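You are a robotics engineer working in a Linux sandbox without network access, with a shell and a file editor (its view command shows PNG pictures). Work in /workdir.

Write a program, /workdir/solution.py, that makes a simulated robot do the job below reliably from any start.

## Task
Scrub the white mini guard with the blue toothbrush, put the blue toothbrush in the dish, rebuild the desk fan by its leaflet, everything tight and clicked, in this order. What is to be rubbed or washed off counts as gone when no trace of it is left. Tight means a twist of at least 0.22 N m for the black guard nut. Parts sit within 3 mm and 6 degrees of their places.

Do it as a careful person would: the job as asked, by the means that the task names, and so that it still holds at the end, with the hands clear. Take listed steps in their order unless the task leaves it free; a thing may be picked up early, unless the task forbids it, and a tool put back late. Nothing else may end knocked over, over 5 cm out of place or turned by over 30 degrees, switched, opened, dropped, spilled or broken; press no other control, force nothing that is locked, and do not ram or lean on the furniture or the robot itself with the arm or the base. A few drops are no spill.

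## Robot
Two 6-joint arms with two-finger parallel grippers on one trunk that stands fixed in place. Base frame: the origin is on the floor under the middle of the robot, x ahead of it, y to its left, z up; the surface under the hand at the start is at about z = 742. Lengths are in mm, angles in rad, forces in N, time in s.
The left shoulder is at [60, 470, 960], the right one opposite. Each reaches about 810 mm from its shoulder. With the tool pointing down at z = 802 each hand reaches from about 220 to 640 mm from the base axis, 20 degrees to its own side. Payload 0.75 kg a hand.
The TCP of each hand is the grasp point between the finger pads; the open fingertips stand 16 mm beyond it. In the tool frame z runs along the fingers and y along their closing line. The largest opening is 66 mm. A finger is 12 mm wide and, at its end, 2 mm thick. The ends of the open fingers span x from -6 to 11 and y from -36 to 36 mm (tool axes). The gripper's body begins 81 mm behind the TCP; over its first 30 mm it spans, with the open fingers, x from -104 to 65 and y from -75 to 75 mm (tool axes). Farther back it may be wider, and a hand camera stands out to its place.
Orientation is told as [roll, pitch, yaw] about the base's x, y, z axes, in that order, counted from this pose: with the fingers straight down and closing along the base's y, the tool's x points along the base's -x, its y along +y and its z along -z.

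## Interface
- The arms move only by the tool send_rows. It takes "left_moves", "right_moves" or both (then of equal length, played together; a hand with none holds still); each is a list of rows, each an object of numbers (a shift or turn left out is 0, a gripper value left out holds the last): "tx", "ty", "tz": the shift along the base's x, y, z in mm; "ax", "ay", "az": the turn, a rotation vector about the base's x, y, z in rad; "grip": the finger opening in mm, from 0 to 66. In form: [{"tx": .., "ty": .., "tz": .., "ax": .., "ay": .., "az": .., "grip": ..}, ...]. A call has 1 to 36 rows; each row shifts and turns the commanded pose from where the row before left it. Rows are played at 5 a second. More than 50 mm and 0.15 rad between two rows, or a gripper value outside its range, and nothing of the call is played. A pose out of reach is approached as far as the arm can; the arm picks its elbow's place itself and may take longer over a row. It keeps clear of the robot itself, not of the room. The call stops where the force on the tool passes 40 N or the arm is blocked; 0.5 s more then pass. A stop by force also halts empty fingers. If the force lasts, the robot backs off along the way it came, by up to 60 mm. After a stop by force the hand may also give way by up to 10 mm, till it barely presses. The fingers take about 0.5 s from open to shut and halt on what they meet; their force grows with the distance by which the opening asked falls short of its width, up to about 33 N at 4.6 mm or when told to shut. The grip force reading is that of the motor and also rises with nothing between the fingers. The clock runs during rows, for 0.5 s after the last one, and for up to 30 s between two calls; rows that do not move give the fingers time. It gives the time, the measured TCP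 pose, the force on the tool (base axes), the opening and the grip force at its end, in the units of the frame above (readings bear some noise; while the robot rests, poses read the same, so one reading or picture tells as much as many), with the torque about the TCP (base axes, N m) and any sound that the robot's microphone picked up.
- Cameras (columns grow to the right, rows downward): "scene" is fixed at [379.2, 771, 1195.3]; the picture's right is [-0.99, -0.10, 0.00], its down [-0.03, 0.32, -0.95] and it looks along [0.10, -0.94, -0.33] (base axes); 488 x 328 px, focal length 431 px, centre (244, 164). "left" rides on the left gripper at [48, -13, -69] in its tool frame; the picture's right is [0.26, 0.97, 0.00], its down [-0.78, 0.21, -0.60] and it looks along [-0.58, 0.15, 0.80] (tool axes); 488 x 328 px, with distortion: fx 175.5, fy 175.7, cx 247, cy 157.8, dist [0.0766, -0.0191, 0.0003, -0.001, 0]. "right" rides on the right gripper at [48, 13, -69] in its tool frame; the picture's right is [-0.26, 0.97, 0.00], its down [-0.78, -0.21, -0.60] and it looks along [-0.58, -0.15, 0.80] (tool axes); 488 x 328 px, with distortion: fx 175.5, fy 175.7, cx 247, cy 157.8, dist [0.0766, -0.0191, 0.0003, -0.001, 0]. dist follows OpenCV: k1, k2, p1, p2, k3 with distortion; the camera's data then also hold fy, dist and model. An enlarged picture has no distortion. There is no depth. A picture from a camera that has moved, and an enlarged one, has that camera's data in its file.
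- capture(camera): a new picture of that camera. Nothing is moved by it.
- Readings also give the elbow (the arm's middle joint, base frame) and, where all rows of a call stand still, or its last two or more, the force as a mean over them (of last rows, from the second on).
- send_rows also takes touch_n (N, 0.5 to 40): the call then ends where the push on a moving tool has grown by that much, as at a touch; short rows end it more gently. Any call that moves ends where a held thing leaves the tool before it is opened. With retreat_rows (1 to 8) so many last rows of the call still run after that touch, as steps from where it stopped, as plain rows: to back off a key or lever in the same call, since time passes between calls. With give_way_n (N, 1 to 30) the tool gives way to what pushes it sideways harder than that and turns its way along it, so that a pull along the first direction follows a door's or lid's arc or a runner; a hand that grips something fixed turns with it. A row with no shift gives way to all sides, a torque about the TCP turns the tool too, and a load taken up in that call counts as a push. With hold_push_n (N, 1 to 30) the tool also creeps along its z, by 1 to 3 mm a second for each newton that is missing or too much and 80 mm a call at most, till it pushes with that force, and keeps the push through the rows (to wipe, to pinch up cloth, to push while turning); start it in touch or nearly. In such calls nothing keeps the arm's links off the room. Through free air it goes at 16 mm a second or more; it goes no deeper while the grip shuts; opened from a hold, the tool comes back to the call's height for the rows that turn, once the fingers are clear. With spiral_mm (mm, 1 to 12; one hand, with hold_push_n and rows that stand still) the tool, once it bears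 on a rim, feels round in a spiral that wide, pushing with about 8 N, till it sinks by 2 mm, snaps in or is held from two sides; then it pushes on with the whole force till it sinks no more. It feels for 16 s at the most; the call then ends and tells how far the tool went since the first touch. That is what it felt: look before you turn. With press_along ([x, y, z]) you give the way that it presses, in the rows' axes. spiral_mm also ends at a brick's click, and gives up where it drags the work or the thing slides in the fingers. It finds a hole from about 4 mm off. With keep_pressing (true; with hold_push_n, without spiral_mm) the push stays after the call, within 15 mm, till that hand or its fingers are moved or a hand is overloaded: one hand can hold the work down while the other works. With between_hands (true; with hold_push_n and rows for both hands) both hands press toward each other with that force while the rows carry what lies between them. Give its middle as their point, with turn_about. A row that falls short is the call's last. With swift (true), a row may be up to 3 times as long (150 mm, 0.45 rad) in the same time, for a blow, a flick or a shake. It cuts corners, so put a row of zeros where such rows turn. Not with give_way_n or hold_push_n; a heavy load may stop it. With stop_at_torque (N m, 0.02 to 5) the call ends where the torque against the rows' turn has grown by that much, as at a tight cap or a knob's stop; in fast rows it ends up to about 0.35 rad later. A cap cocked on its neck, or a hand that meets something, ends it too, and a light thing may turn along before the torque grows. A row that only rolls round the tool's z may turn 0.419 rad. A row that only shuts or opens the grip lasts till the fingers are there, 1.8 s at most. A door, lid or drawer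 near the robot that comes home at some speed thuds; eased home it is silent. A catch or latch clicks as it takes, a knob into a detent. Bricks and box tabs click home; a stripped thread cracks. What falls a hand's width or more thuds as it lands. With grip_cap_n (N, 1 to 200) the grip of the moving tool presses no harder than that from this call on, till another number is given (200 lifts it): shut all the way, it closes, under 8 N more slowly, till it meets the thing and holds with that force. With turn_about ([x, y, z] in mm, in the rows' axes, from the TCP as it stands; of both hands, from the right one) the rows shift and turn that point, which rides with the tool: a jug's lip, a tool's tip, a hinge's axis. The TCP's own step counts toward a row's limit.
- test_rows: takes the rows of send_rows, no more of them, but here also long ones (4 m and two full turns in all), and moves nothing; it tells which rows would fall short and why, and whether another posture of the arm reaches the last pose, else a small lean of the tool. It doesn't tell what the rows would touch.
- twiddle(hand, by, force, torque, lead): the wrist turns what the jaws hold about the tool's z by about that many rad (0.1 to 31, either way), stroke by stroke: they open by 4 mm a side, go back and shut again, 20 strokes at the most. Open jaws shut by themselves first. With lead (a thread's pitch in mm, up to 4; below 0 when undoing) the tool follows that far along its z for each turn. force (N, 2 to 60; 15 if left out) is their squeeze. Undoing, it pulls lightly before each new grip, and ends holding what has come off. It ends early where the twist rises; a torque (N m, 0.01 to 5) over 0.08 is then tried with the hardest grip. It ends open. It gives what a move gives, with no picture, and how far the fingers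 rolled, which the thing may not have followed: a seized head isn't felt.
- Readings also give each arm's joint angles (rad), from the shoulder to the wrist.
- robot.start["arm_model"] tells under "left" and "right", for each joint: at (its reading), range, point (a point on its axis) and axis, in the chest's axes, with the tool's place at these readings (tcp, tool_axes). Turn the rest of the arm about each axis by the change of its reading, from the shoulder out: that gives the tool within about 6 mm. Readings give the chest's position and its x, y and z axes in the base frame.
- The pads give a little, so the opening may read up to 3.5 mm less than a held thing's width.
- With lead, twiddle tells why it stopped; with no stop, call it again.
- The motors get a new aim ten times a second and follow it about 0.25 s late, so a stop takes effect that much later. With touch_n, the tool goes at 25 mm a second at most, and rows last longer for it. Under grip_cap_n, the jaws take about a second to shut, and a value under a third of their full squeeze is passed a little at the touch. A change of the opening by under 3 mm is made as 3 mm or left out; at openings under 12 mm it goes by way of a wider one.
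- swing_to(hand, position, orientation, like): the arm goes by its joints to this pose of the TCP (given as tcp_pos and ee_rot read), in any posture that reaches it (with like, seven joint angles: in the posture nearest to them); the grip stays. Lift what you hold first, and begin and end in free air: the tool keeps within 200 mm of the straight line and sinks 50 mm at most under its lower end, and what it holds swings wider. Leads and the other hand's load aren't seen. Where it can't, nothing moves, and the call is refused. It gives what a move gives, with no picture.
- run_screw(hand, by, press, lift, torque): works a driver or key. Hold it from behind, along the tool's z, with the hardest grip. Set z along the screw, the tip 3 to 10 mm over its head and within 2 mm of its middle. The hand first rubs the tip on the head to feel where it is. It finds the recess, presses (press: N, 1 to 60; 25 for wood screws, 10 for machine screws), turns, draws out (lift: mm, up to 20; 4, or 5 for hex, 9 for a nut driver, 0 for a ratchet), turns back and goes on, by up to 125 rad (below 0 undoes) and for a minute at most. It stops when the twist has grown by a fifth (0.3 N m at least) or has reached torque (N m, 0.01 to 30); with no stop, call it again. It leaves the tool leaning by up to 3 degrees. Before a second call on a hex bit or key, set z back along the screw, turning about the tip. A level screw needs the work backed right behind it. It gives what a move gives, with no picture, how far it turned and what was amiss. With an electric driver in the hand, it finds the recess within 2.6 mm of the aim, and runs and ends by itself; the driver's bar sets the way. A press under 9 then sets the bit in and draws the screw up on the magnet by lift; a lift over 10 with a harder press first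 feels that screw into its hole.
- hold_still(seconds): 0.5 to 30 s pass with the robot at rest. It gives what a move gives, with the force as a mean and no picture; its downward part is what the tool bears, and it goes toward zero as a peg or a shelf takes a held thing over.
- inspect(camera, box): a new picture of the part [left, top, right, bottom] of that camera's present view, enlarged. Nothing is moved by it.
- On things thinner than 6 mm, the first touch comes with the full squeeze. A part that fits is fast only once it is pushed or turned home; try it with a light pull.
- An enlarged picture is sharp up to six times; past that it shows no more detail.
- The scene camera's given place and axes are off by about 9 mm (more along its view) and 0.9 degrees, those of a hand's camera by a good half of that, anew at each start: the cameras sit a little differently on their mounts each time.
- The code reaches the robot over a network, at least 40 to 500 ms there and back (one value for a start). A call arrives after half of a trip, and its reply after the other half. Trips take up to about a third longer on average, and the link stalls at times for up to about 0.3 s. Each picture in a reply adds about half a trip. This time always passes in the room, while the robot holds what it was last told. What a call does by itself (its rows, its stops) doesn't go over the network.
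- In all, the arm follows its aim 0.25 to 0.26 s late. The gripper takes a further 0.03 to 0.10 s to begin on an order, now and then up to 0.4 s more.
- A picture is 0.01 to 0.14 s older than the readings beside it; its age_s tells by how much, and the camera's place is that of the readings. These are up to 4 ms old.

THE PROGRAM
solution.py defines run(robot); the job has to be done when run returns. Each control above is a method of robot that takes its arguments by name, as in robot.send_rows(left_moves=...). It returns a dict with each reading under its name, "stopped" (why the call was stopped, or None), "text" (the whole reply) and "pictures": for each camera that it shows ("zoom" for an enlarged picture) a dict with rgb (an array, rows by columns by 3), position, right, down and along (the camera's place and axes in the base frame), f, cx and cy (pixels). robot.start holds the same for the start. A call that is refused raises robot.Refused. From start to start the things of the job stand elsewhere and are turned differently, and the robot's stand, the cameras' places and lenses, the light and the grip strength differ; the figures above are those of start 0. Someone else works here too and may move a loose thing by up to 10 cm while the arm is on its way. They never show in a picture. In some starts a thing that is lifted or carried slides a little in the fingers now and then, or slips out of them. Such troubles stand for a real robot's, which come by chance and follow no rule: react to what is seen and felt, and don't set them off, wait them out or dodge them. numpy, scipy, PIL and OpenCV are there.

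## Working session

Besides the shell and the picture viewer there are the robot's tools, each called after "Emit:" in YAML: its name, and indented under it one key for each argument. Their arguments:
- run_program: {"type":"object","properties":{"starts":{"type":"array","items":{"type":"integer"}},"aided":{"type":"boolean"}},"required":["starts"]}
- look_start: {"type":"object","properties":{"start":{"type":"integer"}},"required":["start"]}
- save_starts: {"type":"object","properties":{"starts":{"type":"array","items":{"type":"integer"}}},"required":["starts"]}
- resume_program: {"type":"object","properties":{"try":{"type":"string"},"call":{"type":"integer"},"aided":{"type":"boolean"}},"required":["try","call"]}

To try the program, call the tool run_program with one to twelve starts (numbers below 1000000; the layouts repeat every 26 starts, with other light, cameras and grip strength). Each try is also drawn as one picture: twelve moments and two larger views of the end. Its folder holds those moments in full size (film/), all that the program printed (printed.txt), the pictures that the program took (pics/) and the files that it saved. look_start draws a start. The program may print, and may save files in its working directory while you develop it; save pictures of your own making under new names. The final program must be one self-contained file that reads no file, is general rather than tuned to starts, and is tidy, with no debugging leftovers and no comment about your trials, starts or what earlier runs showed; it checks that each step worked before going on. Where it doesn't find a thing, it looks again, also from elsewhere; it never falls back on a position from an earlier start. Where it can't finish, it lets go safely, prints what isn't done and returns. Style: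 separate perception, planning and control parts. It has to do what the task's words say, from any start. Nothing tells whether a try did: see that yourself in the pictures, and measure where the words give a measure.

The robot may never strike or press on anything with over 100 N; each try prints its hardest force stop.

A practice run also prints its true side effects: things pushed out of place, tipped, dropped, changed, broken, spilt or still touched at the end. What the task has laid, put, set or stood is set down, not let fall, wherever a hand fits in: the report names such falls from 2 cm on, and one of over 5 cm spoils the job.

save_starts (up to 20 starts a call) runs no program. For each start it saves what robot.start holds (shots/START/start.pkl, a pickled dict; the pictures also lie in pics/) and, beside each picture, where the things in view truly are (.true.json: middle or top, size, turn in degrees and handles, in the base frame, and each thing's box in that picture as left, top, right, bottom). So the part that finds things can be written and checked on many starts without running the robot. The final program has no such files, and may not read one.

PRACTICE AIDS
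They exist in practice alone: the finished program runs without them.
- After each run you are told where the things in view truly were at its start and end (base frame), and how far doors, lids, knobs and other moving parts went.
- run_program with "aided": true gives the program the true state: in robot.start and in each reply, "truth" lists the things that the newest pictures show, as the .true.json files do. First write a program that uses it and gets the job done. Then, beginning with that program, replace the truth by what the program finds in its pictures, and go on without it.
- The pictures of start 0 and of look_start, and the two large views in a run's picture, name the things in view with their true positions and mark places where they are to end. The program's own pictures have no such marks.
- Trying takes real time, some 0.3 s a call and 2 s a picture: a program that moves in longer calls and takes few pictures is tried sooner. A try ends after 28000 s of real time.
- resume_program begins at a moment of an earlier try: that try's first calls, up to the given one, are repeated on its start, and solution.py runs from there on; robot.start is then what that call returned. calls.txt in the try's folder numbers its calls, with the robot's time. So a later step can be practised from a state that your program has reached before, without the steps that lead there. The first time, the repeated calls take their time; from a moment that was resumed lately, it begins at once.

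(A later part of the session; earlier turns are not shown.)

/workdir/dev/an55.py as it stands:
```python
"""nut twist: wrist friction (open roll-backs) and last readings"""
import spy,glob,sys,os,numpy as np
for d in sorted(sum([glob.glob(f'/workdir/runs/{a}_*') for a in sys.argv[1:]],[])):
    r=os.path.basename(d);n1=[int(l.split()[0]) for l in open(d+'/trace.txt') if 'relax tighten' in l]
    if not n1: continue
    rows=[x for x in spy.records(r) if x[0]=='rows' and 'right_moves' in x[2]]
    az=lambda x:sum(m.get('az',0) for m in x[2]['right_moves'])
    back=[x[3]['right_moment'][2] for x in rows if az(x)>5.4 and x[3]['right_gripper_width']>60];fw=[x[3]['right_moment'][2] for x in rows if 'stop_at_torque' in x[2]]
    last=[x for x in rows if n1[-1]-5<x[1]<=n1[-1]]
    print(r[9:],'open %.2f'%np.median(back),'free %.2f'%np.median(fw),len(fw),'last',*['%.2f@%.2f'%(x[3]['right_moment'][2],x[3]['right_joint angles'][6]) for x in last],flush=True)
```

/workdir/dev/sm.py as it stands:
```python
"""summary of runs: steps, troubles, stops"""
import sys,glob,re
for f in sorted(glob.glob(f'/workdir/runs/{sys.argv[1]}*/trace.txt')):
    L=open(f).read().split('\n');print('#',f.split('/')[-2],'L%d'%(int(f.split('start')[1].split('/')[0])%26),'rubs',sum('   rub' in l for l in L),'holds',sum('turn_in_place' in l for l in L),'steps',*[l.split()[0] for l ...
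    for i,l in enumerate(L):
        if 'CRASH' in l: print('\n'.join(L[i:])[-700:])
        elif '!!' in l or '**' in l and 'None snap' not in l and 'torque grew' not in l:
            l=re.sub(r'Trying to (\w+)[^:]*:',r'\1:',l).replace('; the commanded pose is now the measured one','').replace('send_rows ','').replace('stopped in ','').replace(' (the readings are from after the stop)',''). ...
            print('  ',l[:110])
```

Emit:
run_program:
  starts: [1008,1035,1031,1007,1084,1076,1037,1060,1045,1074,1049,1082]

```text
start 1008: the program ran to its end; ended at 1543 s after 847 calls; force stops 0; side effects: none; picture: runs/082_start1008/film.png
truly, at the start (base frame, mm): blue toothbrush middle [418.0, -278.0, 759.0], turned 168.0 degrees; white mini guard middle [397.0, 97.0, 769.0], turned -89.0 degrees; dish top [275.0, -171.0, 746.0], turned -90.0 degrees; teal front guard middle [625.0, -161.0, 765.0], turned -180.0 degrees; black guard nut middle [648.0, 239.0, 749.0], turned -15.0 degrees; yellow impeller middle [625.0, 99.0, 762.0], turned 102.0 degrees; orange rim cap middle [480.0, 232.0, 750.0], turned 132.0 degrees; orange rim cap middle [374.0, -214.0, 750.0], turned -34.0 degrees; dish middle [275.0, -171.0, 748.0], turned -90.0 degrees; yellow shaft cap middle [318.0, 301.0, 753.0], turned 90.0 degrees; rotor middle [515.0, 321.0, 820.0], turned 90.0 degrees; brush rest middle [389.0, -272.0, 752.0], turned -102.0 degrees; front motor shield middle [400.0, 331.0, 756.0], turned -90.0 degrees; brass thumb nut middle [265.0, 300.0, 749.0], turned 90.0 degrees; white thermal fuse middle [318.0, 356.0, 754.0], turned -90.0 degrees; brass thumb nut middle [265.0, 352.0, 749.0], turned 90.0 degrees
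truly, at the end (base frame, mm): blue toothbrush middle [284.0, -168.0, 752.0], turned 86.0 degrees; white mini guard middle [394.0, -146.0, 864.0], turned -90.0 degrees; dish top [275.0, -171.0, 746.0], turned -90.0 degrees; teal front guard middle [394.0, -146.0, 898.0], turned -90.0 degrees; black guard nut middle [395.0, -146.0, 846.0], turned -81.0 degrees; yellow impeller middle [398.0, -143.0, 877.0], turned 88.0 degrees; orange rim cap middle [507.0, -146.0, 887.0], turned 98.0 degrees; orange rim cap middle [281.0, -146.0, 887.0], turned -60.0 degrees; black capacitor middle [327.0, 418.0, 757.0], turned -90.0 degrees; brass thumb nut middle [265.0, 456.0, 749.0], turned 90.0 degrees; brass thumb nut middle [265.0, 404.0, 749.0], turned 90.0 degrees; white thermal fuse middle [318.0, 356.0, 754.0], turned -90.0 degrees; brass thumb nut middle [265.0, 352.0, 749.0], turned 90.0 degrees; rear motor frame middle [440.0, 516.0, 796.0], turned -90.0 degrees; brown lead middle [443.0, -436.0, 751.0]; yellow shaft cap middle [318.0, 301.0, 753.0], turned 90.0 degrees

start 1035: the program ran to its end; ended at 1632 s after 1004 calls; force stops 0; side effects: none; picture: runs/082_start1035/film.png
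truly, at the start (base frame, mm): blue toothbrush middle [470.0, -199.0, 759.0], turned -172.0 degrees; white mini guard middle [410.0, 176.0, 769.0], turned -81.0 degrees; dish top [325.0, -121.0, 746.0], turned -90.0 degrees; teal front guard middle [675.0, -111.0, 765.0], turned -180.0 degrees; black guard nut middle [606.0, 262.0, 749.0], turned 88.0 degrees; yellow impeller middle [667.0, 122.0, 762.0], turned 108.0 degrees; orange rim cap middle [681.0, 313.0, 750.0], turned 97.0 degrees; orange rim cap middle [538.0, -61.0, 750.0], turned -43.0 degrees; dish middle [325.0, -121.0, 748.0], turned -90.0 degrees; brush rest middle [441.0, -204.0, 752.0], turned -82.0 degrees; yellow shaft cap middle [368.0, 351.0, 753.0], turned 90.0 degrees; brass thumb nut middle [315.0, 350.0, 749.0], turned 90.0 degrees; front motor shield middle [450.0, 381.0, 756.0], turned -90.0 degrees; white thermal fuse middle [368.0, 406.0, 754.0], turned -90.0 degrees; brass thumb nut middle [315.0, 402.0, 749.0], turned 90.0 degrees; rotor middle [565.0, 371.0, 820.0], turned 90.0 degrees
truly, at the end (base frame, mm): blue toothbrush middle [333.0, -120.0, 752.0], turned 84.0 degrees; white mini guard middle [446.0, -96.0, 864.0], turned 90.0 degrees; dish top [325.0, -121.0, 746.0], turned -90.0 degrees; teal front guard middle [447.0, -96.0, 898.0], turned -89.0 degrees; black guard nut middle [445.0, -96.0, 846.0], turned 24.0 degrees; yellow impeller middle [448.0, -93.0, 877.0], turned 84.0 degrees; orange rim cap middle [333.0, -97.0, 887.0], turned 11.0 degrees; brass thumb nut middle [315.0, 402.0, 749.0], turned 90.0 degrees; white thermal fuse middle [368.0, 406.0, 754.0], turned -90.0 degrees; brass thumb nut middle [315.0, 350.0, 749.0], turned 90.0 degrees; yellow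 shaft cap middle [368.0, 351.0, 753.0], turned 90.0 degrees; brown plug middle [475.0, -479.0, 770.0], turned 90.0 degrees; front motor shield middle [450.0, 381.0, 756.0], turned -90.0 degrees; brown plug middle [511.0, -479.0, 770.0], turned 90.0 degrees; brown lead middle [493.0, -386.0, 751.0]; rotor middle [565.0, 371.0, 820.0], turned 90.0 degrees

start 1031: the program ran to its end; ended at 1686 s after 1069 calls; force stops 0; side effects: none; picture: runs/082_start1031/film.png
truly, at the start (base frame, mm): blue toothbrush middle [536.0, -195.0, 759.0], turned 180.0 degrees; white mini guard middle [402.0, 223.0, 769.0], turned 101.0 degrees; dish top [325.0, -71.0, 746.0], turned -90.0 degrees; teal front guard middle [675.0, -61.0, 765.0], turned -180.0 degrees; black guard nut middle [585.0, 303.0, 749.0], turned 90.0 degrees; yellow impeller middle [687.0, 193.0, 762.0], turned 110.0 degrees; orange rim cap middle [473.0, 62.0, 750.0], turned -20.0 degrees; orange rim cap middle [405.0, 56.0, 750.0], turned -76.0 degrees; yellow shaft cap middle [368.0, 401.0, 753.0], turned 90.0 degrees; rotor middle [565.0, 421.0, 820.0], turned 90.0 degrees; dish middle [325.0, -71.0, 748.0], turned -90.0 degrees; front motor shield middle [450.0, 431.0, 756.0], turned -90.0 degrees; white thermal fuse middle [368.0, 456.0, 754.0], turned -90.0 degrees; brass thumb nut middle [315.0, 400.0, 749.0], turned 90.0 degrees; brass thumb nut middle [315.0, 452.0, 749.0], turned 90.0 degrees; black capacitor middle [377.0, 518.0, 757.0], turned -90.0 degrees
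truly, at the end (base frame, mm): blue toothbrush middle [331.0, -67.0, 752.0], turned 87.0 degrees; white mini guard middle [445.0, -46.0, 864.0], turned -90.0 degrees; dish top [325.0, -71.0, 746.0], turned -90.0 degrees; teal front guard middle [445.0, -46.0, 898.0], turned -89.0 degrees; black guard nut middle [445.0, -46.0, 846.0], turned -34.0 degrees; yellow impeller middle [449.0, -43.0, 877.0], turned 78.0 degrees; orange rim cap middle [332.0, -47.0, 887.0], turned 40.0 degrees; orange rim cap middle [558.0, -46.0, 887.0], turned -136.0 degrees; brass thumb nut middle [315.0, 400.0, 749.0], turned 90.0 degrees; yellow shaft cap middle [368.0, 401.0, 753.0], turned 90.0 degrees; front motor shield middle [450.0, 431.0, 756.0], turned -90.0 degrees; brown plug middle [475.0, -429.0, 770.0], turned 90.0 degrees; brown plug middle [511.0, -429.0, 770.0], turned 90.0 degrees; rotor middle [565.0, 421.0, 820.0], turned 90.0 degrees; brown lead middle [493.0, -336.0, 751.0]; blue plug middle [547.0, -429.0, 770.0], turned 90.0 degrees

start 1007: the program ran to its end; ended at 1491 s after 903 calls; force stops 0; side effects: none; picture: runs/082_start1007/film.png
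truly, at the start (base frame, mm): blue toothbrush middle [479.0, -236.0, 759.0], turned -180.0 degrees; white mini guard middle [416.0, 162.0, 769.0], turned -84.0 degrees; dish top [325.0, -121.0, 746.0], turned -90.0 degrees; teal front guard middle [675.0, -111.0, 765.0], turned -180.0 degrees; black guard nut middle [617.0, 301.0, 749.0], turned 94.0 degrees; yellow impeller middle [661.0, 140.0, 762.0], turned 113.0 degrees; orange rim cap middle [525.0, 15.0, 750.0], turned 49.0 degrees; orange rim cap middle [387.0, -186.0, 750.0], turned 120.0 degrees; dish middle [325.0, -121.0, 748.0], turned -90.0 degrees; brush rest middle [450.0, -236.0, 752.0], turned -90.0 degrees; yellow shaft cap middle [368.0, 351.0, 753.0], turned 90.0 degrees; brass thumb nut middle [315.0, 350.0, 749.0], turned 90.0 degrees; front motor shield middle [450.0, 381.0, 756.0], turned -90.0 degrees; white thermal fuse middle [368.0, 406.0, 754.0], turned -90.0 degrees; brass thumb nut middle [315.0, 402.0, 749.0], turned 90.0 degrees; rotor middle [565.0, 371.0, 820.0], turned 90.0 degrees
truly, at the end (base frame, mm): blue toothbrush middle [337.0, -116.0, 752.0], turned 84.0 degrees; white mini guard middle [445.0, -96.0, 864.0], turned 91.0 degrees; dish top [325.0, -121.0, 746.0], turned -90.0 degrees; teal front guard middle [445.0, -95.0, 898.0], turned 91.0 degrees; black guard nut middle [445.0, -96.0, 846.0], turned -58.0 degrees; yellow impeller middle [448.0, -93.0, 877.0], turned 92.0 degrees; orange rim cap middle [332.0, -98.0, 887.0], turned -159.0 degrees; orange rim cap middle [558.0, -95.0, 887.0], turned 80.0 degrees; black capacitor middle [377.0, 468.0, 757.0], turned -90.0 degrees; white thermal fuse middle [368.0, 406.0, 754.0], turned -90.0 degrees; brass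 thumb nut middle [315.0, 350.0, 749.0], turned 90.0 degrees; yellow shaft cap middle [368.0, 351.0, 753.0], turned 90.0 degrees; blue bearing cover middle [380.0, 554.0, 754.0], turned 90.0 degrees; brown plug middle [475.0, -479.0, 770.0], turned 90.0 degrees; front motor shield middle [450.0, 381.0, 756.0], turned -90.0 degrees; brown plug middle [511.0, -479.0, 770.0], turned 90.0 degrees

start 1084: the program ran to its end; ended at 1214 s after 799 calls; force stops 0; side effects: none; picture: runs/082_start1084/film.png
truly, at the start (base frame, mm): blue toothbrush middle [470.0, -290.0, 759.0], turned -172.0 degrees; white mini guard middle [405.0, 95.0, 769.0], turned 92.0 degrees; dish top [325.0, -221.0, 746.0], turned -90.0 degrees; teal front guard middle [675.0, -211.0, 765.0], turned -180.0 degrees; black guard nut middle [663.0, 190.0, 749.0], turned 43.0 degrees; yellow impeller middle [651.0, 40.0, 762.0], turned 50.0 degrees; orange rim cap middle [542.0, -95.0, 750.0], turned 40.0 degrees; orange rim cap middle [418.0, -94.0, 750.0], turned 155.0 degrees; dish middle [325.0, -221.0, 748.0], turned -90.0 degrees; yellow shaft cap middle [368.0, 251.0, 753.0], turned 90.0 degrees; brass thumb nut middle [315.0, 250.0, 749.0], turned 90.0 degrees; brush rest middle [441.0, -294.0, 752.0], turned -82.0 degrees; brass thumb nut middle [315.0, 302.0, 749.0], turned 90.0 degrees; white thermal fuse middle [368.0, 306.0, 754.0], turned -90.0 degrees; front motor shield middle [450.0, 281.0, 756.0], turned -90.0 degrees; rotor middle [565.0, 271.0, 820.0], turned 90.0 degrees
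truly, at the end (base frame, mm): blue toothbrush middle [333.0, -218.0, 752.0], turned 86.0 degrees; white mini guard middle [445.0, -195.0, 864.0], turned -90.0 degrees; dish top [325.0, -221.0, 746.0], turned -90.0 degrees; teal front guard middle [446.0, -195.0, 898.0], turned -90.0 degrees; black guard nut middle [445.0, -196.0, 846.0], turned -115.0 degrees; yellow impeller middle [445.0, -200.0, 877.0], turned -46.0 degrees; orange rim cap middle [332.0, -195.0, 887.0], turned -8.0 degrees; orange rim cap middle [558.0, -195.0, 887.0], turned 102.0 degrees; brass thumb nut middle [315.0, 406.0, 749.0], turned 90.0 degrees; blue bearing cover middle [380.0, 454.0, 754.0], turned 90.0 degrees; brass thumb nut middle [315.0, 354.0, 749.0], turned 90.0 degrees; black capacitor middle [377.0, 368.0, 757.0], turned -90.0 degrees; white thermal fuse middle [368.0, 306.0, 754.0], turned -90.0 degrees; rear motor frame middle [490.0, 466.0, 796.0], turned -90.0 degrees; brown plug middle [475.0, -579.0, 770.0], turned 90.0 degrees; brown lead middle [493.0, -486.0, 751.0]

start 1076: the program ran to its end; ended at 1595 s after 917 calls; force stops 0; side effects: none; picture: runs/082_start1076/film.png
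truly, at the start (base frame, mm): blue toothbrush middle [491.0, -348.0, 759.0], turned -179.0 degrees; white mini guard middle [422.0, 47.0, 769.0], turned -87.0 degrees; dish top [325.0, -221.0, 746.0], turned -90.0 degrees; teal front guard middle [675.0, -211.0, 765.0], turned -180.0 degrees; black guard nut middle [647.0, 189.0, 749.0], turned 98.0 degrees; yellow impeller middle [663.0, 62.0, 762.0], turned -82.0 degrees; orange rim cap middle [498.0, 201.0, 750.0], turned 112.0 degrees; yellow shaft cap middle [368.0, 251.0, 753.0], turned 90.0 degrees; brass thumb nut middle [315.0, 250.0, 749.0], turned 90.0 degrees; brass thumb nut middle [315.0, 302.0, 749.0], turned 90.0 degrees; white thermal fuse middle [368.0, 306.0, 754.0], turned -90.0 degrees; front motor shield middle [450.0, 281.0, 756.0], turned -90.0 degrees; brass thumb nut middle [315.0, 354.0, 749.0], turned 90.0 degrees; rotor middle [565.0, 271.0, 820.0], turned 90.0 degrees; black capacitor middle [377.0, 368.0, 757.0], turned -90.0 degrees; drilled block middle [565.0, 271.0, 764.0], turned 90.0 degrees
truly, at the end (base frame, mm): blue toothbrush middle [330.0, -219.0, 752.0], turned 87.0 degrees; white mini guard middle [446.0, -196.0, 864.0], turned 90.0 degrees; dish top [325.0, -221.0, 746.0], turned -90.0 degrees; teal front guard middle [447.0, -196.0, 898.0], turned -90.0 degrees; black guard nut middle [445.0, -196.0, 846.0], turned 119.0 degrees; yellow impeller middle [444.0, -192.0, 877.0], turned 151.0 degrees; orange rim cap middle [559.0, -195.0, 887.0], turned 84.0 degrees; orange rim cap middle [333.0, -197.0, 887.0], turned 66.0 degrees; brass thumb nut middle [315.0, 406.0, 749.0], turned 90.0 degrees; blue bearing cover middle [380.0, 454.0, 754.0], turned 90.0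 degrees; brass thumb nut middle [315.0, 354.0, 749.0], turned 90.0 degrees; black capacitor middle [377.0, 368.0, 757.0], turned -90.0 degrees; white thermal fuse middle [368.0, 306.0, 754.0], turned -90.0 degrees; rear motor frame middle [490.0, 466.0, 796.0], turned -90.0 degrees; brown plug middle [475.0, -579.0, 770.0], turned 90.0 degrees; brush rest middle [461.0, -349.0, 752.0], turned -89.0 degrees

start 1037: the program ran to its end; ended at 1239 s after 771 calls; force stops 0; side effects: none; picture: runs/082_start1037/film.png
truly, at the start (base frame, mm): blue toothbrush middle [469.0, -244.0, 759.0], turned 179.0 degrees; white mini guard middle [387.0, 156.0, 769.0], turned -87.0 degrees; dish top [325.0, -121.0, 746.0], turned -90.0 degrees; teal front guard middle [675.0, -111.0, 765.0], turned -180.0 degrees; black guard nut middle [651.0, 304.0, 749.0], turned 124.0 degrees; yellow impeller middle [633.0, 150.0, 762.0], turned -88.0 degrees; orange rim cap middle [538.0, -166.0, 750.0], turned 167.0 degrees; orange rim cap middle [426.0, -191.0, 750.0], turned -28.0 degrees; brown plug middle [475.0, -479.0, 770.0], turned 90.0 degrees; brown plug middle [511.0, -479.0, 770.0], turned 90.0 degrees; stator middle [460.0, 751.0, 763.0], turned -90.0 degrees; blue plug middle [547.0, -479.0, 770.0], turned 90.0 degrees; blue plug middle [583.0, -479.0, 770.0], turned 90.0 degrees; blue bearing cover middle [380.0, 554.0, 754.0], turned 90.0 degrees; white plug middle [619.0, -479.0, 770.0], turned 90.0 degrees; brass thumb nut middle [315.0, 506.0, 749.0], turned 90.0 degrees
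truly, at the end (base frame, mm): blue toothbrush middle [330.0, -118.0, 752.0], turned 87.0 degrees; white mini guard middle [445.0, -97.0, 864.0], turned 90.0 degrees; dish top [325.0, -121.0, 746.0], turned -90.0 degrees; teal front guard middle [445.0, -97.0, 898.0], turned 91.0 degrees; black guard nut middle [445.0, -96.0, 846.0], turned -25.0 degrees; yellow impeller middle [441.0, -98.0, 877.0], turned -112.0 degrees; orange rim cap middle [332.0, -97.0, 887.0], turned 132.0 degrees; brass thumb nut middle [315.0, 402.0, 749.0], turned 90.0 degrees; black capacitor middle [377.0, 468.0, 757.0], turned -90.0 degrees; white thermal fuse middle [368.0, 406.0, 754.0], turned -90.0 degrees; yellow shaft cap middle [368.0, 351.0, 753.0], turned 90.0 degrees; blue bearing cover middle [380.0, 554.0, 754.0], turned 90.0 degrees; brown plug middle [475.0, -479.0, 770.0], turned 90.0 degrees; front motor shield middle [450.0, 381.0, 756.0], turned -90.0 degrees; brown plug middle [511.0, -479.0, 770.0], turned 90.0 degrees; brown lead middle [493.0, -386.0, 751.0]

start 1060: the program ran to its end; ended at 1702 s after 933 calls; force stops 0; side effects: none; picture: runs/082_start1060/film.png
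truly, at the start (base frame, mm): blue toothbrush middle [418.0, -278.0, 759.0], turned 168.0 degrees; white mini guard middle [397.0, 97.0, 769.0], turned -89.0 degrees; dish top [275.0, -171.0, 746.0], turned -90.0 degrees; teal front guard middle [625.0, -161.0, 765.0], turned -180.0 degrees; black guard nut middle [648.0, 239.0, 749.0], turned -15.0 degrees; yellow impeller middle [625.0, 99.0, 762.0], turned 102.0 degrees; orange rim cap middle [480.0, 232.0, 750.0], turned 132.0 degrees; orange rim cap middle [374.0, -214.0, 750.0], turned -34.0 degrees; dish middle [275.0, -171.0, 748.0], turned -90.0 degrees; yellow shaft cap middle [318.0, 301.0, 753.0], turned 90.0 degrees; rotor middle [515.0, 321.0, 820.0], turned 90.0 degrees; front motor shield middle [400.0, 331.0, 756.0], turned -90.0 degrees; brush rest middle [389.0, -272.0, 752.0], turned -102.0 degrees; brass thumb nut middle [265.0, 300.0, 749.0], turned 90.0 degrees; white thermal fuse middle [318.0, 356.0, 754.0], turned -90.0 degrees; brass thumb nut middle [265.0, 352.0, 749.0], turned 90.0 degrees
truly, at the end (base frame, mm): blue toothbrush middle [281.0, -166.0, 752.0], turned 86.0 degrees; white mini guard middle [395.0, -146.0, 864.0], turned 90.0 degrees; dish top [275.0, -171.0, 746.0], turned -90.0 degrees; teal front guard middle [396.0, -146.0, 898.0], turned -90.0 degrees; black guard nut middle [395.0, -146.0, 846.0], turned -73.0 degrees; yellow impeller middle [398.0, -143.0, 877.0], turned 89.0 degrees; orange rim cap middle [508.0, -146.0, 887.0], turned 96.0 degrees; orange rim cap middle [282.0, -147.0, 887.0], turned -63.0 degrees; black capacitor middle [327.0, 418.0, 757.0], turned -90.0 degrees; white thermal fuse middle [318.0, 356.0, 754.0], turned -90.0 degrees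; brass thumb nut middle [265.0, 352.0, 749.0], turned 90.0 degrees; brown plug middle [425.0, -529.0, 770.0], turned 90.0 degrees; brown lead middle [443.0, -436.0, 751.0]; yellow shaft cap middle [318.0, 301.0, 753.0], turned 90.0 degrees; brown plug middle [461.0, -529.0, 770.0], turned 90.0 degrees; front motor shield middle [400.0, 331.0, 756.0], turned -90.0 degrees

start 1045: the program ran to its end; ended at 1479 s after 878 calls; force stops 0; side effects: none; picture: runs/082_start1045/film.png
truly, at the start (base frame, mm): blue toothbrush middle [487.0, -345.0, 759.0], turned -178.0 degrees; white mini guard middle [431.0, 85.0, 769.0], turned -101.0 degrees; dish top [325.0, -221.0, 746.0], turned -90.0 degrees; teal front guard middle [675.0, -211.0, 765.0], turned -180.0 degrees; black guard nut middle [527.0, -152.0, 749.0], turned -168.0 degrees; yellow impeller middle [681.0, 77.0, 762.0], turned 106.0 degrees; orange rim cap middle [433.0, -102.0, 750.0], turned 38.0 degrees; orange rim cap middle [497.0, -85.0, 750.0], turned 21.0 degrees; dish middle [325.0, -221.0, 748.0], turned -90.0 degrees; yellow shaft cap middle [368.0, 251.0, 753.0], turned 90.0 degrees; brass thumb nut middle [315.0, 250.0, 749.0], turned 90.0 degrees; front motor shield middle [450.0, 281.0, 756.0], turned -90.0 degrees; white thermal fuse middle [368.0, 306.0, 754.0], turned -90.0 degrees; brass thumb nut middle [315.0, 302.0, 749.0], turned 90.0 degrees; rotor middle [565.0, 271.0, 820.0], turned 90.0 degrees; brush rest middle [458.0, -346.0, 752.0], turned -88.0 degrees
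truly, at the end (base frame, mm): blue toothbrush middle [335.0, -218.0, 752.0], turned 83.0 degrees; white mini guard middle [446.0, -196.0, 864.0], turned 91.0 degrees; dish top [325.0, -221.0, 746.0], turned -90.0 degrees; teal front guard middle [446.0, -196.0, 898.0], turned -89.0 degrees; black guard nut middle [445.0, -196.0, 846.0], turned -148.0 degrees; yellow impeller middle [449.0, -198.0, 877.0], turned 16.0 degrees; orange rim cap middle [333.0, -197.0, 887.0], turned 38.0 degrees; orange rim cap middle [559.0, -195.0, 887.0], turned -2.0 degrees; brass thumb nut middle [315.0, 406.0, 749.0], turned 90.0 degrees; brass thumb nut middle [315.0, 354.0, 749.0], turned 90.0 degrees; brass thumb nut middle [315.0, 302.0, 749.0], turned 90.0 degrees; rear motor frame middle [490.0, 466.0, 796.0], turned -90.0 degrees; brush rest middle [458.0, -346.0, 752.0], turned -88.0 degrees; brown lead middle [493.0, -486.0, 751.0]; brass thumb nut middle [315.0, 250.0, 749.0], turned 90.0 degrees; yellow shaft cap middle [368.0, 251.0, 753.0], turned 90.0 degrees

start 1074: the program ran to its end; ended at 1425 s after 853 calls; force stops 0; side effects: none; picture: runs/082_start1074/film.png
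truly, at the start (base frame, mm): blue toothbrush middle [426.0, -257.0, 759.0], turned 164.0 degrees; white mini guard middle [371.0, 115.0, 769.0], turned 9.0 degrees; dish top [275.0, -171.0, 746.0], turned -90.0 degrees; teal front guard middle [625.0, -161.0, 765.0], turned -180.0 degrees; black guard nut middle [552.0, 232.0, 749.0], turned -152.0 degrees; yellow impeller middle [606.0, 98.0, 762.0], turned 102.0 degrees; orange rim cap middle [491.0, -184.0, 750.0], turned -148.0 degrees; orange rim cap middle [329.0, -182.0, 750.0], turned 55.0 degrees; dish middle [275.0, -171.0, 748.0], turned -90.0 degrees; brush rest middle [398.0, -249.0, 752.0], turned -106.0 degrees; yellow shaft cap middle [318.0, 301.0, 753.0], turned 90.0 degrees; brass thumb nut middle [265.0, 300.0, 749.0], turned 90.0 degrees; front motor shield middle [400.0, 331.0, 756.0], turned -90.0 degrees; white thermal fuse middle [318.0, 356.0, 754.0], turned -90.0 degrees; rotor middle [515.0, 321.0, 820.0], turned 90.0 degrees; brass thumb nut middle [265.0, 352.0, 749.0], turned 90.0 degrees
truly, at the end (base frame, mm): blue toothbrush middle [283.0, -168.0, 752.0], turned 85.0 degrees; white mini guard middle [395.0, -145.0, 864.0], turned 90.0 degrees; dish top [275.0, -171.0, 746.0], turned -90.0 degrees; teal front guard middle [396.0, -145.0, 898.0], turned -90.0 degrees; black guard nut middle [395.0, -146.0, 846.0], turned 74.0 degrees; yellow impeller middle [399.0, -145.0, 877.0], turned 54.0 degrees; orange rim cap middle [282.0, -145.0, 887.0], turned -102.0 degrees; orange rim cap middle [508.0, -144.0, 887.0], turned 14.0 degrees; black capacitor middle [327.0, 418.0, 757.0], turned -90.0 degrees; blue bearing cover middle [330.0, 504.0, 754.0], turned 90.0 degrees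; brass thumb nut middle [265.0, 404.0, 749.0], turned 90.0 degrees; white thermal fuse middle [318.0, 356.0, 754.0], turned -90.0 degrees; brown plug middle [425.0, -529.0, 770.0], turned 90.0 degrees; brass thumb nut middle [265.0, 352.0, 749.0], turned 90.0 degrees; rear motor frame middle [440.0, 516.0, 796.0], turned -90.0 degrees; front motor shield middle [400.0, 331.0, 756.0], turned -90.0 degrees

start 1049: the program ran to its end; ended at 1672 s after 1101 calls; force stops 0; side effects: none; picture: runs/082_start1049/film.png
truly, at the start (base frame, mm): blue toothbrush middle [481.0, -246.0, 759.0], turned -178.0 degrees; white mini guard middle [446.0, 147.0, 769.0], turned -90.0 degrees; dish top [325.0, -121.0, 746.0], turned -90.0 degrees; teal front guard middle [675.0, -111.0, 765.0], turned -180.0 degrees; black guard nut middle [636.0, 269.0, 749.0], turned 96.0 degrees; yellow impeller middle [677.0, 136.0, 762.0], turned 102.0 degrees; orange rim cap middle [394.0, 3.0, 750.0], turned -67.0 degrees; orange rim cap middle [400.0, -188.0, 750.0], turned -78.0 degrees; dish middle [325.0, -121.0, 748.0], turned -90.0 degrees; brass thumb nut middle [315.0, 350.0, 749.0], turned 90.0 degrees; yellow shaft cap middle [368.0, 351.0, 753.0], turned 90.0 degrees; brush rest middle [452.0, -247.0, 752.0], turned -88.0 degrees; brass thumb nut middle [315.0, 402.0, 749.0], turned 90.0 degrees; white thermal fuse middle [368.0, 406.0, 754.0], turned -90.0 degrees; front motor shield middle [450.0, 381.0, 756.0], turned -90.0 degrees; rotor middle [565.0, 371.0, 820.0], turned 90.0 degrees
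truly, at the end (base frame, mm): blue toothbrush middle [329.0, -118.0, 752.0], turned 87.0 degrees; white mini guard middle [445.0, -95.0, 864.0], turned 89.0 degrees; dish top [325.0, -121.0, 746.0], turned -90.0 degrees; teal front guard middle [445.0, -96.0, 898.0], turned -91.0 degrees; black guard nut middle [445.0, -96.0, 846.0], turned 28.0 degrees; yellow impeller middle [449.0, -93.0, 877.0], turned 78.0 degrees; orange rim cap middle [558.0, -98.0, 887.0], turned -147.0 degrees; orange rim cap middle [332.0, -92.0, 887.0], turned 72.0 degrees; brass thumb nut middle [315.0, 402.0, 749.0], turned 90.0 degrees; black capacitor middle [377.0, 468.0, 757.0], turned -90.0 degrees; white thermal fuse middle [368.0, 406.0, 754.0], turned -90.0 degrees; brass thumb nut middle [315.0, 350.0, 749.0], turned 90.0 degrees; yellow shaft cap middle [368.0, 351.0, 753.0], turned 90.0 degrees; blue bearing cover middle [380.0, 554.0, 754.0], turned 90.0 degrees; brown plug middle [475.0, -479.0, 770.0], turned 90.0 degrees; front motor shield middle [450.0, 381.0, 756.0], turned -90.0 degrees

start 1082: the program ran to its end; ended at 1660 s after 999 calls; force stops 0; side effects: none; picture: runs/082_start1082/film.png
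truly, at the start (base frame, mm): blue toothbrush middle [426.0, -289.0, 759.0], turned -176.0 degrees; white mini guard middle [392.0, 105.0, 769.0], turned -92.0 degrees; dish top [275.0, -171.0, 746.0], turned -90.0 degrees; teal front guard middle [625.0, -161.0, 765.0], turned -180.0 degrees; black guard nut middle [391.0, -51.0, 749.0], turned 108.0 degrees; yellow impeller middle [622.0, 118.0, 762.0], turned 95.0 degrees; orange rim cap middle [487.0, -97.0, 750.0], turned -170.0 degrees; orange rim cap middle [294.0, -32.0, 750.0], turned 84.0 degrees; yellow shaft cap middle [318.0, 301.0, 753.0], turned 90.0 degrees; brass thumb nut middle [265.0, 300.0, 749.0], turned 90.0 degrees; front motor shield middle [400.0, 331.0, 756.0], turned -90.0 degrees; rotor middle [515.0, 321.0, 820.0], turned 90.0 degrees; white thermal fuse middle [318.0, 356.0, 754.0], turned -90.0 degrees; brass thumb nut middle [265.0, 352.0, 749.0], turned 90.0 degrees; drilled block middle [515.0, 321.0, 764.0], turned 90.0 degrees; black capacitor middle [327.0, 418.0, 757.0], turned -90.0 degrees
truly, at the end (base frame, mm): blue toothbrush middle [277.0, -170.0, 752.0], turned 89.0 degrees; white mini guard middle [396.0, -146.0, 864.0], turned -90.0 degrees; dish top [275.0, -171.0, 746.0], turned -90.0 degrees; teal front guard middle [397.0, -147.0, 898.0], turned -90.0 degrees; black guard nut middle [395.0, -146.0, 846.0], turned 35.0 degrees; yellow impeller middle [398.0, -143.0, 877.0], turned 92.0 degrees; orange rim cap middle [283.0, -146.0, 887.0], turned 113.0 degrees; orange rim cap middle [509.0, -147.0, 887.0], turned -165.0 degrees; black capacitor middle [327.0, 418.0, 757.0], turned -90.0 degrees; blue bearing cover middle [330.0, 504.0, 754.0], turned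 90.0 degrees; brass thumb nut middle [265.0, 404.0, 749.0], turned 90.0 degrees; white thermal fuse middle [318.0, 356.0, 754.0], turned -90.0 degrees; brass thumb nut middle [265.0, 352.0, 749.0], turned 90.0 degrees; rear motor frame middle [440.0, 516.0, 796.0], turned -90.0 degrees; front motor shield middle [400.0, 331.0, 756.0], turned -90.0 degrees; yellow shaft cap middle [318.0, 301.0, 753.0], turned 90.0 degrees
```

```bash
cd /workdir && ls runs | tail -30 && python3 dev/sm.py 082 2>&1 | head -150
```

```text
074_start251
074_start263
074_start277
074_start47
074_start69
075_start280
075_start281
075_start282
075_start283
075_start284
075_start285
075_start286
075_start287
075_start288
075_start289
075_start290
075_start291
076_start284
082_start1007
082_start1008
082_start1031
082_start1035
082_start1037
082_start1045
082_start1049
082_start1060
082_start1074
082_start1076
082_start1082
082_start1084
# 082_start1007 L19 rubs 9 holds 6 steps 0 76 466 493 557 606 737 800 833 866 901
   133 184 !! scrub: white mini guard is not where it was.
   903 1491 !! The job is done.
# 082_start1008 L20 rubs 10 holds 5 steps 0 76 376 404 447 478 614 655 696 810 845
   715 1340 ** row 3 (left hand): held thing left tool
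   715 1340 !! click: left hand was stopped: row 3 (left hand): held thing left tool.
   847 1543 !! The job is done.
# 082_start1031 L17 rubs 9 holds 4 steps 0 76 529 556 626 673 822 885 957 1026 1067
   153 199 ** row 3 (right hand): held thing left tool
   153 199 !! scrub: right hand was stopped: row 3 (right hand): held thing left tool.
   1069 1686 !! The job is done.
# 082_start1035 L21 rubs 10 holds 4 steps 0 76 418 446 490 532 673 731 889 959 1002
   745 1231 ** row 4 (right hand): held thing left tool
   745 1231 !! mount: right hand was stopped: row 4 (right hand): held thing left tool.
   779 1298 !! mount: teal front guard is not where it was.
   1004 1632 !! The job is done.
# 082_start1037 L23 rubs 9 holds 4 steps 0 76 325 353 418 463 592 654 697 737 769
   771 1238 !! The job is done.
# 082_start1045 L5 rubs 9 holds 3 steps 0 76 380 408 517 559 691 779 816 845 876
   106 168 !! scrub: white mini guard is not where it was.
   878 1479 !! The job is done.
# 082_start1049 L9 rubs 9 holds 7 steps 0 76 630 657 754 805 947 986 1029 1058 1098
   207 347 !! scrub: white mini guard is not where it was.
   341 557 ** row 3 (right hand): held thing left tool
   341 557 !! scrub: right hand was stopped: row 3 (right hand): held thing left tool.
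   708 1106 ** row 3 (right hand): held thing left tool
   708 1106 !! clear: right hand was stopped: row 3 (right hand): held thing left tool.
   1101 1672 !! The job is done.
# 082_start1060 L20 rubs 12 holds 5 steps 0 76 484 512 552 594 726 785 821 901 931
   98 147 ** row 4 (right hand): held thing left tool
   98 147 !! scrub: right hand was stopped: row 4 (right hand): held thing left tool.
   382 781 !! scrub: blue toothbrush is not where it was.
   933 1702 !! The job is done.
# 082_start1074 L8 rubs 9 holds 4 steps 0 76 434 462 529 572 705 746 784 818 851
   133 188 !! scrub: white mini guard is not where it was.
   853 1424 !! The job is done.
# 082_start1076 L10 rubs 10 holds 4 steps 0 76 373 401 441 483 697 782 821 883 915
   535 995 ** row 8 (right hand): held thing left tool
   535 995 !! tighten: right hand was stopped: row 8 (right hand): held thing left tool.
   917 1595 !! The job is done.
# 082_start1082 L16 rubs 12 holds 4 steps 0 76 561 589 665 707 834 896 930 962 997
   345 639 ** row 3 (right hand): held thing left tool
   345 639 !! scrub: right hand was stopped: row 3 (right hand): held thing left tool.
   394 730 ** row 3 (right hand): held thing left tool
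   394 730 !! scrub: right hand was stopped: row 3 (right hand): held thing left tool.
   999 1660 !! The job is done.
# 082_start1084 L18 rubs 9 holds 3 steps 0 76 329 357 424 463 619 691 730 766 797
   799 1214 !! The job is done.
```

```bash
cd /workdir; cd dev && sed -n 1,60p an54.py; echo ------; sed -n 1,60p an81.py; echo -----; python3 an55.py 082 2>&1 | tail -30
```

```text
"""first and last dust picture of runs"""
from rec import *
import re
ims=[];L=[]
for d in sorted(glob.glob(f'/workdir/runs/{sys.argv[1]}_*')):
    r=os.path.basename(d);ns=[int(l.split()[0]) for l in open(d+'/trace.txt') if ' dust ' in l];R=Run(r)
    for n in ([ns[0]] if not ims else [])+[ns[-1]]:
        f=[f for f in R.fits if f[1]<n and f[9]=='look_for_dust'][-1];v=R.view(n);g=np.linspace(-85,85,320)
        P=apply(f[7],np.stack(np.meshgrid(g,g,[4.]),-1)[:,:,0]);ims.append(v.sample(v.rgb,P));L.append(f'{r[9:]}:{n}')
sheet(ims,5,'/workdir/v/a.png',labels=L)
------
"""how much of the hub's first stain pattern each dust picture still shows"""
from rec import *
ims=[];L=[]
g=np.linspace(-38,38,150);X,Y=np.meshgrid(g,g);rr=np.hypot(X,Y);M=(rr>16)&(rr<33)&(np.hypot(abs(X)-27,Y)>7)
for d in sorted(glob.glob(f'/workdir/runs/{sys.argv[1]}_*')):
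    r=os.path.basename(d);ls=[l for l in open(d+'/trace.txt') if ' dust ' in l];R=Run(r);s='';ref=None
    for l in ls:
        n=int(l.split()[0]);f=[f for f in R.fits if f[1]<n and f[9]=='look_for_dust'][-1];v=R.view(n)
        P=apply(f[7],np.stack([X,Y,2+0*X],-1));I=v.sample(v.log_colour,P);m=M&v.shows(P);B=I[...,2]
        if ref is None: ref=B;m0=m
        cs=[]
        for a,mm in((ref,m&m0),(ref[::-1,::-1],m&m0[::-1,::-1])):
            A=np.column_stack([a[mm],np.ones(mm.sum()),X[mm],Y[mm],X[mm]**2,Y[mm]**2,(X*Y)[mm]]);cs.append(np.linalg.lstsq(A,B[mm],rcond=None)[0][0])
        s+=' %.2f'%max(cs)
        if l in(ls[0],ls[-1]):
            im=np.clip(128+(B-np.median(B[m]))*(400 if l==ls[0] else 2000),0,255).astype(np.uint8);ims.append(np.dstack([im]*3));L.append(f'{r[9:]}:{n}')
    print(r,s)
sheet(ims,8,'/workdir/v/a.png',labels=L)
-----
```

```bash
cd /workdir/dev && python3 an54.py 082 2>&1 | tail -30; ls -la ../v/a.png v/a.png 2>/dev/null
```

```text
-rw-r--r-- 1 agent agent 2657588 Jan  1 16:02 ../v/a.png
```

View /workdir/v/a.png

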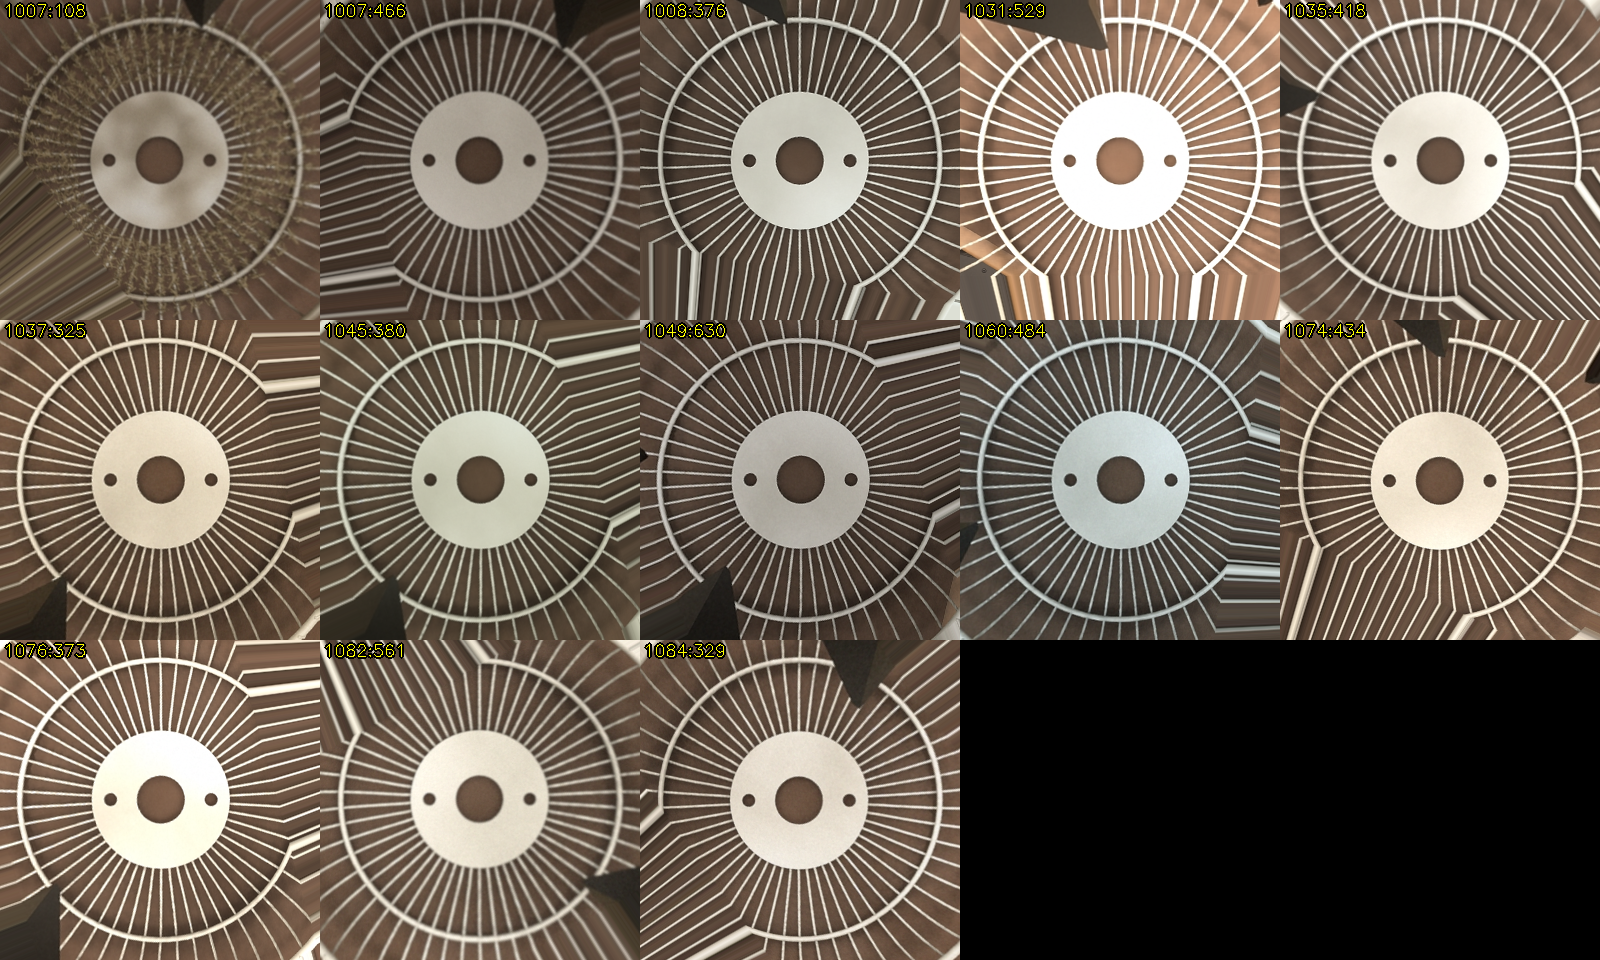

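```bash
cd /workdir/dev && cat an55.py; grep -h " dust " ../runs/082_start1008/trace.txt | cut -c1-200; grep -h -i "twist\|tight" ../runs/082_start1008/trace.txt | cut -c1-200 | head -20
```

```text
"""nut twist: wrist friction (open roll-backs) and last readings"""
import spy,glob,sys,os,numpy as np
for d in sorted(sum([glob.glob(f'/workdir/runs/{a}_*') for a in sys.argv[1:]],[])):
    r=os.path.basename(d);n1=[int(l.split()[0]) for l in open(d+'/trace.txt') if 'relax tighten' in l]
    if not n1: continue
    rows=[x for x in spy.records(r) if x[0]=='rows' and 'right_moves' in x[2]]
    az=lambda x:sum(m.get('az',0) for m in x[2]['right_moves'])
    back=[x[3]['right_moment'][2] for x in rows if az(x)>5.4 and x[3]['right_gripper_width']>60];fw=[x[3]['right_moment'][2] for x in rows if 'stop_at_torque' in x[2]]
    last=[x for x in rows if n1[-1]-5<x[1]<=n1[-1]]
    print(r[9:],'open %.2f'%np.median(back),'free %.2f'%np.median(fw),len(fw),'last',*['%.2f@%.2f'%(x[3]['right_moment'][2],x[3]['right_joint angles'][6]) for x in last],flush=True)
80 123   dust fbfdfeeedfdbedcdddcfeffddffeffffcfdfdedfeffefdffcffeffffffff
175 358   dust 33cfffffffedeeecfcefedecececd3323333233333333333343434433333
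223 464   dust 43dfdefed3333333335433fefdfdd3323223333332322233223333333333
261 545   dust 2232223334444333334443fffefff3434443333333333332333333333332
301 619   dust 3332223333344333335443fffefff4433343443443333332433333333333
376 757   dust 433333334333323333333333333344545444344444443443554333433343
478 928 ===== tighten the guard nut cpu 85
```

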